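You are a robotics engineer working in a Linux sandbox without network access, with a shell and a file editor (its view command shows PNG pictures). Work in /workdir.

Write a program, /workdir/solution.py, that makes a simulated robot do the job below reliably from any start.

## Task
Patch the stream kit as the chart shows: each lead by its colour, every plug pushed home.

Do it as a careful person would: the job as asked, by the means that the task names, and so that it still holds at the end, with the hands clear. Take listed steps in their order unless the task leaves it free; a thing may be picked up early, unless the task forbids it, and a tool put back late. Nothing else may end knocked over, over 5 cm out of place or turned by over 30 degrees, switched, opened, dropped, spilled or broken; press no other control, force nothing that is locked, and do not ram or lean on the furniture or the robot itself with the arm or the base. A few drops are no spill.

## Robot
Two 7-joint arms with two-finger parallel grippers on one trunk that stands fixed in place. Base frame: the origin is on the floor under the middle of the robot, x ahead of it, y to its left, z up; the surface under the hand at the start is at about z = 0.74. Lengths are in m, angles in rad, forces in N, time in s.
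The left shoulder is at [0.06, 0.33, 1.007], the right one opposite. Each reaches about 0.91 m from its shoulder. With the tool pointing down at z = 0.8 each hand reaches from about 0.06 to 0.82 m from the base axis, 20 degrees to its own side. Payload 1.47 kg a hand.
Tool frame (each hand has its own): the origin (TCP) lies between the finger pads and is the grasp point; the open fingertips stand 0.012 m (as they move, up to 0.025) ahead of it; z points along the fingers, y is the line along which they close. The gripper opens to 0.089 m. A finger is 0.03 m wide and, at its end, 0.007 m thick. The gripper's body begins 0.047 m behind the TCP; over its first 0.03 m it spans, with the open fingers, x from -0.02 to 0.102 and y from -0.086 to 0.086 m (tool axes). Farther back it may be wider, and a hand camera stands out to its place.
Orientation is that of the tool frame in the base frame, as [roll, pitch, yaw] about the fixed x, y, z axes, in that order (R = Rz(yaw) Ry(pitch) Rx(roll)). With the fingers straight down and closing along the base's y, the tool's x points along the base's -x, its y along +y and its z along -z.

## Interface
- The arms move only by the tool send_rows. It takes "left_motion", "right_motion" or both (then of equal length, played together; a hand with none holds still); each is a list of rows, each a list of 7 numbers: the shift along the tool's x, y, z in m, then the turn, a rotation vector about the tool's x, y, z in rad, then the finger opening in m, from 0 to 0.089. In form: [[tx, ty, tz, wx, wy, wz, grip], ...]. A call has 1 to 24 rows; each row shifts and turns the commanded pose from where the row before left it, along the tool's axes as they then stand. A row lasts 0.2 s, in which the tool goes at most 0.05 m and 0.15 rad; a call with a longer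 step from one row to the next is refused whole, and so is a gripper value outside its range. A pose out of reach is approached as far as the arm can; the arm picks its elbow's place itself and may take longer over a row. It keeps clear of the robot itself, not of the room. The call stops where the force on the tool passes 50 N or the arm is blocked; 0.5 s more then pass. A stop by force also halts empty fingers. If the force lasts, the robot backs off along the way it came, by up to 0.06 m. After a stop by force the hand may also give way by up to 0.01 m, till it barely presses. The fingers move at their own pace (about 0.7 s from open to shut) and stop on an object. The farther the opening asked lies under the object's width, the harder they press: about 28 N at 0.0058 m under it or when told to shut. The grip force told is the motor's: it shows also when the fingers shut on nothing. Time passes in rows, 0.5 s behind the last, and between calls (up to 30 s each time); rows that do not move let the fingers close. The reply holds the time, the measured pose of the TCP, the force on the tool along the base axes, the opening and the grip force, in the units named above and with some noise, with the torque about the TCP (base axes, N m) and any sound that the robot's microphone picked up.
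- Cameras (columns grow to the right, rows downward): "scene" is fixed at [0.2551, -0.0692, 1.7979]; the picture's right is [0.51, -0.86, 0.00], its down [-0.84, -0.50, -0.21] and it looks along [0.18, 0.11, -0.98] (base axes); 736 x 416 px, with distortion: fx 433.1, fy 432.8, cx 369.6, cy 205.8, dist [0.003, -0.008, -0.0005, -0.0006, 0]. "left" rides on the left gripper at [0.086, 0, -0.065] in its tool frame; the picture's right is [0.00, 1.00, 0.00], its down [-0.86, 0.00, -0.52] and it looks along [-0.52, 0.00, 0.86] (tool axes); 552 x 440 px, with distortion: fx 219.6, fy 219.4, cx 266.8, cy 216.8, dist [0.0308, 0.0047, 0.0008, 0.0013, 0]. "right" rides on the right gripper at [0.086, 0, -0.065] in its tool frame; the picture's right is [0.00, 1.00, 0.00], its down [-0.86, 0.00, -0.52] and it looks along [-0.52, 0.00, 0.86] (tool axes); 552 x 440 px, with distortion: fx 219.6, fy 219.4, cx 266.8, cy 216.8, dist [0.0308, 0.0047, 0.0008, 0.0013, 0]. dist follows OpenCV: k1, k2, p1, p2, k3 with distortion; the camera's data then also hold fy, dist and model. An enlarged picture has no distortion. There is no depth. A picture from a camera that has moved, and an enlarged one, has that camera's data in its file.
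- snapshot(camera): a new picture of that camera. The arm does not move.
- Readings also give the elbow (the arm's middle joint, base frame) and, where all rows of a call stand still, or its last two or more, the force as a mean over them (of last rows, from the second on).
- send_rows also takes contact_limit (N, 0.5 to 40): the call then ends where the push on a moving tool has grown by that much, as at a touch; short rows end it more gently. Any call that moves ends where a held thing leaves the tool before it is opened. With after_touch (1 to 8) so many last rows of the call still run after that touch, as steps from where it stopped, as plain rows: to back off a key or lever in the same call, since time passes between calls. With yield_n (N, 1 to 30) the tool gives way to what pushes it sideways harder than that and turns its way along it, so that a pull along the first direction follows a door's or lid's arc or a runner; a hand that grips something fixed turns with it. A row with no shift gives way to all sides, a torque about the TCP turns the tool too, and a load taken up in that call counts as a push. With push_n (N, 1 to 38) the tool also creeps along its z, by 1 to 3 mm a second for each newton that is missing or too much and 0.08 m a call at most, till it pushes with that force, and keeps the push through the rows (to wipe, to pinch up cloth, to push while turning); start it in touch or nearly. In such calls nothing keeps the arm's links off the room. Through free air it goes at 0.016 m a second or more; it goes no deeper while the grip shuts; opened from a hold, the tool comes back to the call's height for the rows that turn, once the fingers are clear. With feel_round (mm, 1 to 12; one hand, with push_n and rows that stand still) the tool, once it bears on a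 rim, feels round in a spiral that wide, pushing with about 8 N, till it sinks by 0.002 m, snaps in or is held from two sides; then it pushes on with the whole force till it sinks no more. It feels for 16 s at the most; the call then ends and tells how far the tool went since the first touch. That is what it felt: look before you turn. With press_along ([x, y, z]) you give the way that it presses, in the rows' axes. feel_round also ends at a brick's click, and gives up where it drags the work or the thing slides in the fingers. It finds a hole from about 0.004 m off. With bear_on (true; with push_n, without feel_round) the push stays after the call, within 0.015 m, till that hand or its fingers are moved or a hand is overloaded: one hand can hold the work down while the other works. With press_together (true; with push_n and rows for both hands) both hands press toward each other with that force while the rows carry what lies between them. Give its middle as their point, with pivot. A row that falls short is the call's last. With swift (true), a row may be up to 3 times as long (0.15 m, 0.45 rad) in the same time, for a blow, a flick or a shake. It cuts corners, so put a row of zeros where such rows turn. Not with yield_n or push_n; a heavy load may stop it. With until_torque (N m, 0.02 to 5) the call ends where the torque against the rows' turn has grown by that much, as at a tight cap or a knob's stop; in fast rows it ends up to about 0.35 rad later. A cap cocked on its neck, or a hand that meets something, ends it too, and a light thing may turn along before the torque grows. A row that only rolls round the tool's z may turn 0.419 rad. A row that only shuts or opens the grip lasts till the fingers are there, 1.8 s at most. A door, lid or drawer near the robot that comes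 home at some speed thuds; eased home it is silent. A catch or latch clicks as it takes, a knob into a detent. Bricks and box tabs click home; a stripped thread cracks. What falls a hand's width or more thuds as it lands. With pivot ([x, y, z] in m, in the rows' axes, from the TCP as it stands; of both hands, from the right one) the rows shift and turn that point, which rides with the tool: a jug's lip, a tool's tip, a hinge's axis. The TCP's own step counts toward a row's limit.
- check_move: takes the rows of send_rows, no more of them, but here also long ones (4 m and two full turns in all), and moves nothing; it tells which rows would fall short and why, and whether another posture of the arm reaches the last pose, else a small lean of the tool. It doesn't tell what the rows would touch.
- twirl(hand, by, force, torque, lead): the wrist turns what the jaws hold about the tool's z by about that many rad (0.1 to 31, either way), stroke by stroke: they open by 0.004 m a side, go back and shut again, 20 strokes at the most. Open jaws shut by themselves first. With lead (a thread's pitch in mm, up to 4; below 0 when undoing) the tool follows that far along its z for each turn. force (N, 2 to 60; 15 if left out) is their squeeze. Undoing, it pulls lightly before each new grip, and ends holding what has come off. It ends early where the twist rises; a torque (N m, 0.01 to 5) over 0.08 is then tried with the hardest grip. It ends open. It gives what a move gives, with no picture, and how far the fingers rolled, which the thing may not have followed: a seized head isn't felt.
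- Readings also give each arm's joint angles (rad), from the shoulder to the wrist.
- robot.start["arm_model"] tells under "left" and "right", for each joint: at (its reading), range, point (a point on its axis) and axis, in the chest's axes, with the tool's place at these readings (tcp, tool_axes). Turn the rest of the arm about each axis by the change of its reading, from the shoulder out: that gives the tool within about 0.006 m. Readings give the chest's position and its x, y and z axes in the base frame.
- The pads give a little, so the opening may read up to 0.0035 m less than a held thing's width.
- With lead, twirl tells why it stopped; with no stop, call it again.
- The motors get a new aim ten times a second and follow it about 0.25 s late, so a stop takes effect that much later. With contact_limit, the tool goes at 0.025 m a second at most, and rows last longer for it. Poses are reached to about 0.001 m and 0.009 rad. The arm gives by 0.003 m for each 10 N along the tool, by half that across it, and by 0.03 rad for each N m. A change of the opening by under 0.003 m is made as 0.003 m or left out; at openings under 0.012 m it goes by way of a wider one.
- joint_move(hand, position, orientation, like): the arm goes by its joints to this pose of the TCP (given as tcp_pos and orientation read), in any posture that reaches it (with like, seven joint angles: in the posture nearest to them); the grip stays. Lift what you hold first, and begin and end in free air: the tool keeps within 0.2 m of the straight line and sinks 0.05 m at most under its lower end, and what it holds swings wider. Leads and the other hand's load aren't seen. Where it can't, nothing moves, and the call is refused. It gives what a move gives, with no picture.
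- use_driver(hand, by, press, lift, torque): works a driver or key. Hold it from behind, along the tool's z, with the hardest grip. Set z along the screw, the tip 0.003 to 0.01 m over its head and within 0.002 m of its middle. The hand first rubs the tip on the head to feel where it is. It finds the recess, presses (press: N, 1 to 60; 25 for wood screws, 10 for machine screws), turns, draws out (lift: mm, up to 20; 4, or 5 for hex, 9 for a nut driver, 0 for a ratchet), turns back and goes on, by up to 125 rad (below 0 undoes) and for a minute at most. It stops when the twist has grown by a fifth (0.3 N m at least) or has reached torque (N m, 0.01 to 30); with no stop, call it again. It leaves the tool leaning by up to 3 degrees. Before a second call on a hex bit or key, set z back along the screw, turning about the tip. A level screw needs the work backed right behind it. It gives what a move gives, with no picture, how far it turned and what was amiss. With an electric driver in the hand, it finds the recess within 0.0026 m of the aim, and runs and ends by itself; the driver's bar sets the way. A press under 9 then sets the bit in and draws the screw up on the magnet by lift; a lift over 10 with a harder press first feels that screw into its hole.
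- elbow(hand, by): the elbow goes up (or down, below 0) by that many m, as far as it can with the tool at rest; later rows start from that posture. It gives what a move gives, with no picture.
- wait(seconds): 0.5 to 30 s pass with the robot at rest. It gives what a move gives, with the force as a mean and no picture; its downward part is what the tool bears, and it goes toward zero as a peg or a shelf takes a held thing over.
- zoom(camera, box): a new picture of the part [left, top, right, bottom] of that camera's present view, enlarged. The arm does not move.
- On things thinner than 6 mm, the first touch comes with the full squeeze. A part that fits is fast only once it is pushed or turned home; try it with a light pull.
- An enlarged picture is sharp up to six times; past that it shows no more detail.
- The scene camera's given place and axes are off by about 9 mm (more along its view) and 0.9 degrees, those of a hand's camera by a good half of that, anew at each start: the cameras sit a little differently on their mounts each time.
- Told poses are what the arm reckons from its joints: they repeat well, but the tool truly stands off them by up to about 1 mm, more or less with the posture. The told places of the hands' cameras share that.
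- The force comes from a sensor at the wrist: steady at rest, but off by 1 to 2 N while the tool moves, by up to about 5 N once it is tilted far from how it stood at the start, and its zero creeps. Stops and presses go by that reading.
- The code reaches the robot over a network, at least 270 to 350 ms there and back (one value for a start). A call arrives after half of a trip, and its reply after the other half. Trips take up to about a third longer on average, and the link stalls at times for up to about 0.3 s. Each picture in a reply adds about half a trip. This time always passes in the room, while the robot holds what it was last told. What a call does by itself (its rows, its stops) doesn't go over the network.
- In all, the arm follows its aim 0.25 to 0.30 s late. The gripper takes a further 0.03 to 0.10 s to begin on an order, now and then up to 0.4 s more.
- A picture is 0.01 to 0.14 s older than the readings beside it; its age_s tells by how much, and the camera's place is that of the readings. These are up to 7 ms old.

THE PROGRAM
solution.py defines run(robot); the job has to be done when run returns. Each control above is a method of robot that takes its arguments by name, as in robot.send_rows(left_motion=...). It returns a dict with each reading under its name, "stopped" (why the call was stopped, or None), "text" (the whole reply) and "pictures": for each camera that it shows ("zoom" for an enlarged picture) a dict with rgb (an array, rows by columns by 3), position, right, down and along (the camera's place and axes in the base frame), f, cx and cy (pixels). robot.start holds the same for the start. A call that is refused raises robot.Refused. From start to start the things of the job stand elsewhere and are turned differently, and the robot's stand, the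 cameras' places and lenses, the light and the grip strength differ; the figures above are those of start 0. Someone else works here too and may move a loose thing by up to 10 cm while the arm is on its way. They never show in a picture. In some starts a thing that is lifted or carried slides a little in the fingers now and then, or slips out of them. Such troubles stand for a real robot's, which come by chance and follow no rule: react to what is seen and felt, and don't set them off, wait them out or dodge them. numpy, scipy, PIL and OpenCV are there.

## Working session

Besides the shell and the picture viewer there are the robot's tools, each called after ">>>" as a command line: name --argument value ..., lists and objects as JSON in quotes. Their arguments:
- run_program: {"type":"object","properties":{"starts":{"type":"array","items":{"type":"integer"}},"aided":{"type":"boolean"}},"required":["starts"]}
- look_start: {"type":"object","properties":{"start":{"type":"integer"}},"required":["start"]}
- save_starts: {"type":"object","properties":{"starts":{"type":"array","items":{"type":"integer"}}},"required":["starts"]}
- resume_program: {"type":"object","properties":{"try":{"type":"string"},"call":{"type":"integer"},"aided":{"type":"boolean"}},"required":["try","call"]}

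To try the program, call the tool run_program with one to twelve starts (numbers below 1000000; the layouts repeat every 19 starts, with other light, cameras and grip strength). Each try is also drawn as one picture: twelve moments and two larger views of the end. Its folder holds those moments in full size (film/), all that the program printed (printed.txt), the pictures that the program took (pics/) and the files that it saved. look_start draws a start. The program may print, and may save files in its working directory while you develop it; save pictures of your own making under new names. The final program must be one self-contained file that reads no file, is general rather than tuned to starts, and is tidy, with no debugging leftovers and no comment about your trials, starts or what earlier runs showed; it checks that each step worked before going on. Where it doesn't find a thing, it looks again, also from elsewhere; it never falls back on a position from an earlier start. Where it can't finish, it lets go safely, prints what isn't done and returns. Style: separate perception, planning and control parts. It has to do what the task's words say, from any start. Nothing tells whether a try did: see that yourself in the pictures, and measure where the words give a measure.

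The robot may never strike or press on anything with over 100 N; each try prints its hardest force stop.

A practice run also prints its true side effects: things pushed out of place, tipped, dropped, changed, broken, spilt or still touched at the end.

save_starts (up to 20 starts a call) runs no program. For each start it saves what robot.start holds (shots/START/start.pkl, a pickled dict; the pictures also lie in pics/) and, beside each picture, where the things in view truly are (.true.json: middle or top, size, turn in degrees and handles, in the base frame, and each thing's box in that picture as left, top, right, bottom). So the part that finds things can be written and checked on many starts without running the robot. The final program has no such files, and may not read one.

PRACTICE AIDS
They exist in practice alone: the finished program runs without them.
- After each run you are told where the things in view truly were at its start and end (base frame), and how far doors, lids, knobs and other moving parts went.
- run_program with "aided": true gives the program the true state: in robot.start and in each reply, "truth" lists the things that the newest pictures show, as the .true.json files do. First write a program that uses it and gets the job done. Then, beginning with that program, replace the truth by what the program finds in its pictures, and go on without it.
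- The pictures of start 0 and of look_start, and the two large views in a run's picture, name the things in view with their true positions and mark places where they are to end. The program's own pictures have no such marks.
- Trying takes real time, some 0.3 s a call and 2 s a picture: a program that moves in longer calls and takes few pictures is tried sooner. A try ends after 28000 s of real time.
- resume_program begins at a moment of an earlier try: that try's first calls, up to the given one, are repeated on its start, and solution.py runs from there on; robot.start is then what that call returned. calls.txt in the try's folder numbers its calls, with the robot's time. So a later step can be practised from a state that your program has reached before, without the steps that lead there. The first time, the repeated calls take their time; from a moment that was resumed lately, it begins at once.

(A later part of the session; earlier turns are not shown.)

```bash
cd /workdir; cat src/5_ctrl.py
```

```text
# ======================================================================================
# Control
# ======================================================================================

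PICTURE = np.array([552, 440])
FINGER_ROW = 243  # the fingers reach up to this row of a hand camera's picture
TRAVEL_OPENING = 30 * MM


class Setback(Exception):
    """A step did not work out; the job goes on from a fresh look."""


class Arm:
    """One arm with its gripper and camera."""

    def __init__(self, robot, side, readings):
        self.robot, self.side, self.readings = robot, side, readings
        start = robot.start
        self.chain = Chain(start["arm_model"][side], Pose(np.array(start["chest position"]),
                                                          np.array(start["chest axes"]).T))
        picture = start["pictures"][side]
        camera = camera_pose(picture)
        self.mount = Pose(self.pose.local(camera.p), self.pose.R.T @ camera.R)
        self.f, self.centre = picture["f"], np.array([picture["cx"], picture["cy"]])
        self.correction = np.zeros(6)
        self.opening = TRAVEL_OPENING
        self.snapped = False
        self.kit = None

    def _read(self, name):
        return np.array(self.readings[f"{self.side}_{name}"])

    @property
    def pose(self):
        return Pose(self._read("tcp_pos"), Rotation.from_euler("xyz", self._read("orientation")).as_matrix())

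    @property
    def joints(self):
        return self._read("joint angles")

    @property
    def force(self):
        return self._read("ft_force")

    @property
    def width(self):
        return float(self._read("width"))

    def _note(self, reply):
        self.readings.update(reply)
        self.snapped |= "snap" in reply["text"]
        return not reply["stopped"]

    def _rows(self, poses, step, angle):
        rows, last = [], self.pose
        for goal in poses:
            for pose in last.way_to(goal, step, angle):
                rows.append([*last.local(pose.p).tolist(), *turn_between(last.R, pose.R).tolist(), self.opening])
                last = pose
        return rows

    def move(self, *poses, opening=None, limit=None):
        """Go through the poses in straight lines. False if the move was stopped."""
        if opening is not None:
            self.opening = float(opening)
        rows = self._rows(poses, 0.035, 0.12) + [[0.0] * 6 + [self.opening]]
        options = {"contact_limit": limit} if limit else {}
        return all(self._note(self.robot.send_rows(**{f"{self.side}_motion": rows[i:i + 24]}, **options))
                   for i in range(0, len(rows), 24))

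    def shift(self, by, **options):
        return self.move(self.pose.shifted(by), **options)

    def grip(self, opening):
        self.opening = float(opening)
        self._note(self.robot.send_rows(**{f"{self.side}_motion": [[0.0] * 6 + [self.opening]] * 2}))

    def press(self, force, rest, turns=((0, 0, 0),) * 6, **options):
        """Push straight down with this force, easing off what pushes sideways, and rock by these turns."""
        R = self.pose.R
        rows = [[0.0] * 3 + (np.array(by, float) @ R).tolist() + [self.opening] for by in turns]
        rows[0][:3] = (0.35 * MM * (self.force - rest) * [1, 1, 0] @ R).tolist()
        self._note(self.robot.send_rows(**{f"{self.side}_motion": rows}, push_n=force,
                                        press_along=(-UP @ R).tolist(), **options))

    def feel_round(self, reach):
        """Push down lightly and, on a rim, spiral till the tool sinks."""
        self._note(self.robot.send_rows(**{f"{self.side}_motion": [[0.0] * 6 + [self.opening]] * 6}, push_n=10,
                                        press_along=(-UP @ self.pose.R).tolist(), feel_round=reach / MM))

    def reaches(self, *poses):
        try:
            reply = self.robot.check_move(**{f"{self.side}_motion": self._rows(poses, 0.3, 0.9)})
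        except self.robot.Refused:
            return False
        return "fall short" not in reply["text"]

    def swing_to(self, pose, posture):
        """Go by the joints. False if the robot finds no way."""
        try:
            return self._note(self.robot.joint_move(
                hand=self.side, position=pose.p.tolist(), like=posture.tolist(),
                orientation=Rotation.from_matrix(pose.R).as_euler("xyz").tolist()))
        except self.robot.Refused:
            return False

    def look(self, target=None, width=305, above_fingers=True):
        """A picture that is this many of the camera's pixels wide, as nearly centred on the target as can be."""
        size = PICTURE * width / PICTURE[0]
        centre = PICTURE / 2
        if target is not None:
            local = corrected(self.mount, self.correction).local(self.pose.local(target))
            centre = self.centre + self.f * local[:2] / max(local[2], 0.01)
        limit = np.maximum([PICTURE[0], FINGER_ROW if above_fingers else PICTURE[1]], size)
        corner = np.clip(centre - size / 2, 0, limit - size)
        box = [int(v) for v in (*corner, *(corner + size))]
        picture = self.robot.zoom(camera=self.side, box=box)["pictures"]["zoom"]
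        view = View(picture, self.correction)
        view.n = picture['n']  #D
        return view


class Patcher:
    """The job, step by step."""

    def __init__(self, robot):
        readings = dict(robot.start)
        self.arms = {side: Arm(robot, side, readings) for side in ("right", "left")}
        self.colour_for = {name: colour for colour, names in PATCH_CHART.items() for name in names}
        self.order = sorted(self.colour_for, key=SOCKET_Y.get)
        self.filled = {}  # the plug that stands in each socket, as last seen
        self.home = set()
        self.last_seen = {}
        self.tried = []
        self.active = None

    # ---- Getting about ----

    def bench(self, arm):
        return Bench(arm.kit, self.filled)

    def park(self, arm):
        outward = np.sign(arm.chain.shoulder[1])
        self.travel(arm, Pose(np.array([0.32, 0.56 * outward, 1.08]), tool_axes(90 * DEG, 0)))

    def use(self, side):
        """The arm of this side, with the other one out of its way."""
        if self.active not in (None, side):
            self.park(self.arms[self.active])
        self.active = side
        return self.arms[side]

    def swing_is_clear(self, arm, posture):
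        if arm.kit is None:
            return np.abs(posture - arm.joints).max() < 1.0
        p, R, _, _ = arm.chain.forward(np.linspace(arm.joints, posture, 12))
        bench = self.bench(arm)
        return (p[:, 2].min() > min(p[0, 2], p[-1, 2]) - 0.02
                and all(bench.clearance(Pose(*pose), arm.opening) > 15 * MM for pose in zip(p[1:-1], R[1:-1])))

    def travel(self, arm, pose, posture=None):
        """Bring the empty hand through free air to the pose."""
        def aloft(low):
            return Pose(np.array([min(low.p[0], 0.38), low.p[1], max(low.p[2], 1.04)]), low.R)

        if arm.pose.p[2] < 0.93:
            arm.shift((0.95 - arm.pose.p[2]) * UP)
        for goal in [posture] if posture is not None else arm.chain.postures(pose, arm.joints)[:3]:
            if not self.swing_is_clear(arm, goal):
                say('   detour')  #D
                arm.move(aloft(arm.pose))
                arm.swing_to(aloft(pose), goal)
            if arm.swing_to(pose, goal):
                return True
        return False

    def look_from(self, arm, target, back, side, distance, heading=90, width=305):
        """Go to a viewpoint (angles in degrees) and take a picture of the target; None if out of reach."""
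        for further in (0, 0.04, 0.08, 0.14):
            pose = viewpoint(target, back * DEG, side * DEG, distance + further, heading * DEG, arm.mount)
            if arm.kit is None or self.bench(arm).clearance(pose, arm.opening) > 0.025:
                return arm.look(target, width) if self.travel(arm, pose) else None
        return None

    # ---- Finding the kit ----

    def find_kit(self, arm):
        """A first, rough place of the kit: by the blue encoder, confirmed by the sockets beside it."""
        top = 0.74 + DEVICE_HEIGHT
        for x, y in ((0.52, -0.18), (0.52, -0.36), (0.52, 0.02), (0.42, -0.18), (0.62, -0.18), (0.52, 0.2)):
            view = self.look_from(arm, np.array([x, y, top]), 0, 14, 0.37)
            for guess in encoder_guesses(view, top) if view else ():
                close = self.look_from(arm, guess + [0, 0.04, 0], 0, 22, 0.28, width=190)
                spot = close and find_socket(close, "ENCODER IN", guess, 30 * MM)
                if spot is not None:
                    kit = Kit(spot, np.eye(3))
                    if find_socket(close, "SWITCHER VIEW", kit.socket("SWITCHER VIEW"), 14 * MM) is not None:
                        return kit
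        raise Setback("the kit was not found")

    def calibrate(self, arm, kit, names):
        """Fix the camera's mounting and the kit's place together, from sockets seen from several sides."""
        arm.kit, sightings = kit, []
        shots = [(0, 20, 0.27, 90), (35, 12, 0.23, 90), (-25, 12, 0.25, 90), (15, 15, 0.22, 130), (-10, 12, 0.24, 35),
                 (10, 10, 0.22, 90), (0, 25, 0.30, 110), (20, 20, 0.26, 70), (-15, 20, 0.26, 100)]
        for i, shot in enumerate(shots):
            view = self.look_from(arm, arm.kit.socket(names[i % len(names)]), *shot, width=170)
            for name in SOCKET_Y if view else ():
                spot = find_socket(view, name, arm.kit.socket(name), (18 if i < 3 else 12) * MM)
                if spot is not None:
                    sightings.append((view, name, spot))
            if i >= 5 and len({id(view) for view, _, _ in sightings}) >= 6:
                break
        if len({id(view) for view, _, _ in sightings}) < 4:
            raise Setback(f"the {arm.side} camera saw too few sockets")
        arm.kit, arm.correction, miss = adjust(sightings, kit)
        say('CAL', arm.side, arm.kit.p, arm.kit.yaw, arm.correction / MM, miss / MM, len(sightings))  #D
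        note('cal', side=arm.side, kit=arm.kit, correction=arm.correction, sightings=sightings, start=kit)  #D

    def prepare(self):
        right, left = self.arms["right"], self.arms["left"]
        for arm in (left, right):
            arm.grip(TRAVEL_OPENING)
        self.park(left)
        kit = self.find_kit(self.use("right"))
        self.calibrate(right, kit, ["SWITCHER PGM", "ENCODER NET", "SWITCHER AUX", "SWITCHER VIEW", "SWITCHER PGM",
                                    "SCREEN IN"])
        self.calibrate(self.use("left"), right.kit, ["SWITCHER IN 3", "SWITCHER IN 2", "SWITCHER IN 1",
                                                     "SWITCHER IN 3", "SWITCHER IN 2", "STAGE CAM OUT"])

    # ---- Finding a plug ----

    def looker(self, place):
        """The arm that looks at this place; the one at work keeps on while it can."""
        return self.use("left" if place[1] > {"right": 0.17, "left": -0.12}[self.active] else "right")

    def survey(self, place):
        arm = self.looker(place)
        place = np.array([place[0], place[1], arm.kit.table + 0.01])
        views = [self.look_from(arm, place, back, side, 0.33, width=270) for back, side in ((14, -8), (0, 22), (-20, -8))]
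        survey = Survey([view for view in views if view], arm.kit, self.filled)
        for colour in {plug.colour for plug in survey.plugs}:
            self.last_seen[colour] = [np.mean([plug.middle for plug in survey.plugs if plug.colour == colour], 0)]
        say('SURVEY', place, [(p.colour, p.middle.round(3).tolist(), round(azimuth_of(p.axis) / DEG), round(np.arcsin(p.axis[2]) / DEG), round(float(p.score), 2)) for p in survey.plugs])  #D
        note('survey', survey=survey, kit=arm.kit, place=place, filled=set(self.filled), side=arm.side)  #D
        return survey

    def search(self, colour):
        """Surveys that show a loose plug of this colour, with those plugs, going along the table."""
        kit = self.arms["right"].kit
        middle = np.mean([kit.socket(name) for name in PATCH_CHART[colour]], 0) + [-0.13, 0.08, -DEVICE_HEIGHT]
        stations = [middle + [0, dy, 0] for dy in (0, 0.26, -0.26, 0.52, -0.52) if abs(middle[1] + dy) < 0.7]
        visited = []
        for station in self.last_seen.get(colour, []) + stations:
            arm = self.looker(station)
            view = self.look_from(arm, station, 0, 0, 0.36)
            spots = thick_spots(view, colour, arm.kit, self.filled) if view else []
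            note('spots', view=view, colour=colour, spots=spots, kit=arm.kit)  #D
            for spot in spots:
                if all(np.linalg.norm(spot - other) > 0.08 for other in visited):
                    visited.append(np.mean([other for other in spots if np.linalg.norm(other - spot) < 0.1], 0))
                    survey = self.survey(visited[-1] - [0, 0.025, 0])
                    plugs = [plug for plug in survey.plugs if plug.colour == colour]
                    if plugs:
                        yield survey, plugs

    # ---- Taking a plug and laying it down ----

    def descend(self, arm, grasp):
        """From above: see that the plug still lies there, bring the fingers down and close them on it."""
        arm.move(grasp.entry.shifted(35 * MM * UP), opening=grasp.opening, limit=8)
        if not grasp.slack:
            view = arm.look(grasp.plug.middle, 170, above_fingers=False)
            plug = fit_plug([view], arm.kit, grasp.plug, 4 * MM, 0.01 * MM, 0.12)
            say('   relook', round(plug.score, 2), 'moved', (plug.middle - grasp.plug.middle) / MM, round((azimuth_of(plug.axis) - azimuth_of(grasp.plug.axis)) / DEG, 1))  #D
            note('relook', view=view, plug=plug, grasp=grasp, kit=arm.kit)  #D
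            if plug.score < 0.6 * grasp.plug.score or np.linalg.norm(plug.middle - grasp.plug.middle) > 12 * MM:
                raise Setback("the plug no longer lies where it was seen")
            grasp = grasp.following(plug)
        arm.move(grasp.entry.shifted(17 * MM * UP), limit=8)
        if not arm.move(grasp.entry, limit=4):
            if arm.pose.p[2] - grasp.entry.p[2] > 3 * MM:
                raise Setback("a finger landed on something")
            grasp = replace(grasp, shut=grasp.shut.shifted((arm.pose.p[2] + 0.7 * MM - grasp.shut.p[2]) * UP))
        arm.move(grasp.shut, opening=0)
        if abs(arm.width - grasp.width) > 2 * MM:
            arm.grip(0)
        if abs(arm.width - grasp.width) > 3.5 * MM:
            raise Setback("the fingers did not close on the plug")
        return replace(grasp, shut=arm.pose)

    def take(self, arm, grasp):
        """Close the fingers as planned; gives the grasp as it was made."""
        self.tried.append(grasp.spot)
        try:
            return self.descend(arm, grasp)
        except Setback:
            self.let_go(arm, grasp.opening)
            raise

    def let_go(self, arm, opening):
        arm.grip(opening)
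        arm.shift(0.1 * UP, limit=12)

    def lay(self, arm, grasp, place):
        """Lay what the hand holds down at the place."""
        *way, down = laying_way(arm.pose, grasp, place, arm.kit)
        if not arm.move(*way, limit=10):
            down = arm.pose.shifted((down.p[2] - arm.pose.p[2]) * UP)
        arm.move(down, limit=4)
        note('laid', view=arm.look(place.middle, 300, above_fingers=False), grasp=grasp, place=place)  #D
        self.let_go(arm, grasp.width + 10 * MM)
        self.last_seen[place.colour] = [place.middle]

    # ---- Plugging in ----

    def see_held(self, arm, guess, tag=''):
        """The plug as it lies in the fingers now, whether a keyed nose is wide, and the picture."""
        if arm.width < 2 * GRIP_RADIUS - 4 * MM:
            raise Setback("the plug slipped out of the fingers")
        view = arm.look(arm.pose.place(guess.at(22 * MM)), 175, above_fingers=False)
        held, wide = measure_held(view, arm.pose, guess)
        say('   held', tag, round(held.score, 2), wide, 'dtip', (held.tip - guess.tip) / MM, 'dang', round(np.degrees(np.arcsin(held.axis[0]) - np.arcsin(guess.axis[0])), 1))  #D
        note('held', stage=tag, view=view, held=guess, hand=arm.pose, kit=arm.kit)  #D
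        return replace(guess, score=held.score), wide, view

    def carry(self, arm, held, wide, name):
        """Bring the held plug, turned upright, to just before its socket; gives the hand's heading there."""
        options = []
        for heading, cost, way in routes(arm.pose, held, name, self.bench(arm), wide):
            options.append((cost + strain(arm.chain.follow(along(way, 0.1, 0.45), arm.joints[None]))[0], heading, way))
        for cost, heading, way in sorted(options, key=lambda option: option[0]):
            if np.isfinite(cost) and arm.reaches(*way[1:]):
                say('   carry', round(heading / DEG), round(cost, 2))  #D
                if not arm.move(*way[1:-1], limit=12):
                    raise Setback("the plug was held up on its way")
                return heading
        raise Setback("the arm cannot bring the plug to its socket like this")

    def enter(self, arm, held, heading, socket):
        """Feel the tip into the socket's mouth."""
        for reach in (4 * MM, 8 * MM):
            arm.move(upright(held, heading, socket + 3 * MM * UP), limit=6)
            arm.move(upright(held, heading, socket - 6 * MM * UP), limit=5)
            say('   probe', (arm.pose.place(held.tip) - socket) / MM)  #D
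            if socket[2] - arm.pose.place(held.tip)[2] < 4 * MM:
                arm.feel_round(reach)
                say('   felt', (arm.pose.place(held.tip) - socket) / MM)  #D
            if socket[2] - arm.pose.place(held.tip)[2] > 4 * MM:
                return
            arm.shift(8 * MM * UP)
        raise Setback("the plug did not find the socket's mouth")

    def press_home(self, arm, socket, rest):
        """Push ever harder, and at last rock the plug, until it snaps in; then take the load off again."""
        arm.snapped, force = False, 13
        for _ in range(16):
            before = arm.pose.p[2]
            arm.press(force, rest)
            say('   push', force, arm.force - rest, round((arm.pose.p[2] - before) / MM, 1), arm.snapped)  #D
            stuck = before - arm.pose.p[2] < 1.5 * MM
            if arm.snapped or (stuck and force == 38):
                break
            force = min(force + 5 * stuck, 38)
        for angle in (2 * DEG, 4 * DEG):
            if not arm.snapped:
                tilts = [0 * UP] + [angle * level(a) for a in np.linspace(0, 2 * np.pi, 13)] + [0 * UP]
                tilts = [tilt / 2 + following / 2 for tilt, following in zip(tilts[:1] + tilts, tilts + tilts[-1:])]
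                arm.press(force, rest, np.diff(tilts, axis=0), pivot=arm.pose.local(socket - 5 * MM * UP).tolist())
                say('   rock', force, arm.force - rest, arm.snapped)  #D
        for _ in range(2):
            arm.press(2, rest)

    def plug_in(self, arm, grasp, name):
        """Bring the grasped plug to the socket and push it in."""
        self.see_held(arm, grasp.held, 'shut')  #D
        arm.shift(0.06 * UP, limit=10)
        held, wide, _ = self.see_held(arm, grasp.held, 'lifted')
        heading = self.carry(arm, held, wide, name)
        held, wide, _ = self.see_held(arm, held, 'carried')
        socket = arm.kit.socket(name)
        views = [arm.look(socket, 100, above_fingers=False)]
        arm.move(upright(held, heading, socket + 25 * MM * UP), upright(held, heading, socket + 8 * MM * UP), limit=8)
        held, wide, view = self.see_held(arm, held, 'hover')
        socket, seen = pinpoint(views + [view], name, socket)
        say('   socket off', (socket - arm.kit.socket(name)) / MM, seen, cords_across(view, arm.kit, socket))  #D
        note('hover2', views=views + [view], held=held, hand=arm.pose, kit=arm.kit, socket=socket, name=name)  #D
        if cords_across(view, arm.kit, socket):
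            raise Setback("a cord lies across the socket")
        rest = arm.force
        self.enter(arm, held, heading, socket)
        self.see_held(arm, held, 'entered')  #D
        self.press_home(arm, socket, rest)
        self.see_held(arm, held, 'home')  #D
        note('athome', socket=socket, name=name, snapped=arm.snapped)  #D

    def withdraw(self, arm, name):
        """Leave the plug in the socket, and see how it stands."""
        arm.grip(RELEASE_OPENING)
        arm.move(backed_off(arm.pose), limit=8)
        self.judge(arm, name, arm.look(arm.kit.socket(name) + 20 * MM * UP, 140, above_fingers=False))
        arm.shift(0.07 * UP + 0.02 * level(azimuth_of(arm.pose.R[:, 0])), limit=10)

    def judge(self, arm, name, view):
        """Note what the picture shows of this socket's plug."""
        socket = arm.kit.socket(name)
        plug = standing_plug(view, arm.kit, socket, self.colour_for[name])
        note('judge', view=view, kit=arm.kit, name=name, plug=plug)  #D
        self.filled.pop(name, None)
        self.home.discard(name)
        if plug is not None:
            self.filled[name] = plug
            say('   JUDGE', name, round(plug.score, 2), round((plug.at(GRIP_LENGTH)[2] - socket[2]) / MM, 1))  #D
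            if plug.at(GRIP_LENGTH)[2] - socket[2] < 2.2 * MM:
                self.home.add(name)

    def serve(self, name):
        """Take a plug of the right colour and put it into the socket, or lay it where it can be taken."""
        chains = {side: arm.chain for side, arm in self.arms.items()}
        for survey, plugs in islice(self.search(self.colour_for[name]), 2):
            postures = {side: arm.joints for side, arm in self.arms.items()}
            plans = choose_plans(survey, plugs, name, self.filled, self.tried, chains, postures)
            for plan in plans[:5]:
                say('PLAN', plan.side, 'lay' if plan.place else 'plug', plan.grasp.plug.middle, 'width', plan.grasp.width, 'slack', plan.grasp.slack, 'open', round(plan.grasp.opening, 3), 'angle', round(np.degrees(np.arcsin(plan.grasp.held.axis[0]))), 'cost', round(plan.grasp.cost, 2), round(plan.cost, 2), plan.posture.round(2))  #D
                arm = self.use(plan.side)
                if not (self.travel(arm, plan.grasp.entry.shifted(APPROACH), plan.posture) and arm.reaches(plan.grasp.entry)):
                    continue
                grasp = self.take(arm, plan.grasp)
                if plan.place is not None:
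                    return self.lay(arm, grasp, plan.place)
                try:
                    self.plug_in(arm, grasp, name)
                except Setback:
                    self.lay(arm, grasp, grasp.plug)
                    raise
                return self.withdraw(arm, name)
        raise Setback("no plug could be taken")

    def finish(self, name):
        """Push a plug that stands in its socket home, with the fingertips on its rear shoulder."""
        plug = self.filled[name]
        bench = Bench(self.arms[self.active].kit, set(self.filled) - {name})
        for side in sorted(self.arms, key=lambda side: abs(self.arms[side].chain.shoulder[1] - plug.rear[1])):
            for pose in cap_poses(plug, bench):
                arm, beside = self.use(side), pose.shifted(-10 * MM * UP)
                if self.travel(arm, backed_off(beside).shifted(0.1 * UP)) and arm.reaches(backed_off(beside), beside):
                    arm.move(backed_off(beside), opening=CAP_OPENING, limit=8)
                    arm.move(beside, pose.shifted(3 * MM * UP), limit=8)
                    arm.grip(9.5 * MM)
                    self.press_home(arm, arm.kit.socket(name), arm.force)
                    return self.withdraw(arm, name)
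        raise Setback("the plug could not be reached")

    def inspect(self, name):
        """Look at a socket from the front, and from other sides where that shows no plug that is home."""
        socket = self.arms[self.active].kit.socket(name)
        arm = self.looker(socket)
        for back, side in ((0, 38), (30, 25), (-28, 28)):
            view = self.look_from(arm, socket + 15 * MM * UP, back, side, 0.29, width=120)
            if view is not None:
                self.judge(arm, name, view)
            if name in self.home:
                return

    def complete(self, name):
        for _ in range(7):
            if name in self.home:
                return
            say('=====', name)  #D
            try:
                self.finish(name) if name in self.filled else self.serve(name)
            except Setback as setback:
                print(f"{name}: {setback}")
                say('SETBACK', setback)  #D

    def run(self):
        self.prepare()
        for _ in range(1):
            for name in self.order:
                self.complete(name)
            for name in reversed(self.order):
                self.inspect(name)
            if len(self.home) == len(self.order):
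                break
        self.park(self.arms[self.active])
        print("not done:", [name for name in self.order if name not in self.home])


def run(robot):
    robot = Proxy(robot)  #D
    Patcher(robot).run()
```

>>> run_program --starts '[0]' --aided true

```text
start 0: the program ran to its end; ended at 2145 s after 985 calls; force stops 21, the hardest at 94 N; side effects: none; picture: runs/021_start0/film.png
truly, at the start (base frame, m): red lead middle [0.439, 0.171, 0.745]; red plug middle [0.478, 0.304, 0.747], turned -26.0 degrees; red plug middle [0.519, 0.283, 0.747], turned -24.0 degrees; blue lead middle [0.459, 0.162, 0.744]; blue plug middle [0.369, 0.271, 0.748], turned -57.0 degrees; blue plug middle [0.41, 0.288, 0.748], turned -62.0 degrees; yellow lead middle [0.381, -0.182, 0.744]; yellow plug middle [0.362, -0.045, 0.747], turned 180.0 degrees; yellow plug middle [0.407, -0.048, 0.747], turned 177.0 degrees; green lead middle [0.412, -0.257, 0.744]; green plug middle [0.461, -0.13, 0.748], turned 162.0 degrees; green plug middle [0.503, -0.152, 0.747], turned 3.0 degrees; purple lead middle [0.371, -0.319, 0.745]; purple plug middle [0.336, -0.197, 0.747], turned -6.0 degrees; purple plug middle [0.359, -0.191, 0.752], turned -100.0 degrees
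truly, at the end (base frame, m): red lead middle [0.5, 0.149, 0.814]; red plug middle [0.562, 0.08, 0.791], turned -76.0 degrees; red plug middle [0.421, 0.318, 0.748], turned 77.0 degrees; blue lead middle [0.437, 0.05, 0.785]; blue plug middle [0.342, 0.175, 0.748], turned 0.0 degrees; blue plug middle [0.562, 0.041, 0.807], turned -85.0 degrees; yellow lead middle [0.551, -0.14, 0.805]; yellow plug middle [0.562, -0.178, 0.79], turned -75.0 degrees; yellow plug middle [0.562, -0.04, 0.79], turned -115.0 degrees; green lead middle [0.524, -0.226, 0.812]; green plug middle [0.562, -0.08, 0.79], turned -52.0 degrees; green plug middle [0.562, -0.325, 0.79], turned -69.0 degrees; purple lead middle [0.502, -0.332, 0.829]; purple plug middle [0.562, -0.222, 0.799], turned -90.0 degrees; purple plug middle [0.562, -0.435, 0.799], turned 89.0 degrees
MODEM NET: the fingers did not close on the plug
MODEM NET: the fingers did not close on the plug
MODEM NET: the fingers did not close on the plug
MODEM NET: the fingers did not close on the plug
ENCODER NET: the arm cannot bring the plug to its socket like this
SWITCHER IN 3: the plug did not find the socket's mouth
SWITCHER IN 3: the plug did not find the socket's mouth
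SWITCHER IN 3: no plug could be taken
SWITCHER IN 3: the plug did not find the socket's mouth
STAGE CAM OUT: no plug could be taken
STAGE CAM OUT: no plug could be taken
STAGE CAM OUT: no plug could be taken
not done: ['SWITCHER IN 3', 'CROWD CAM OUT', 'STAGE CAM OUT']
```

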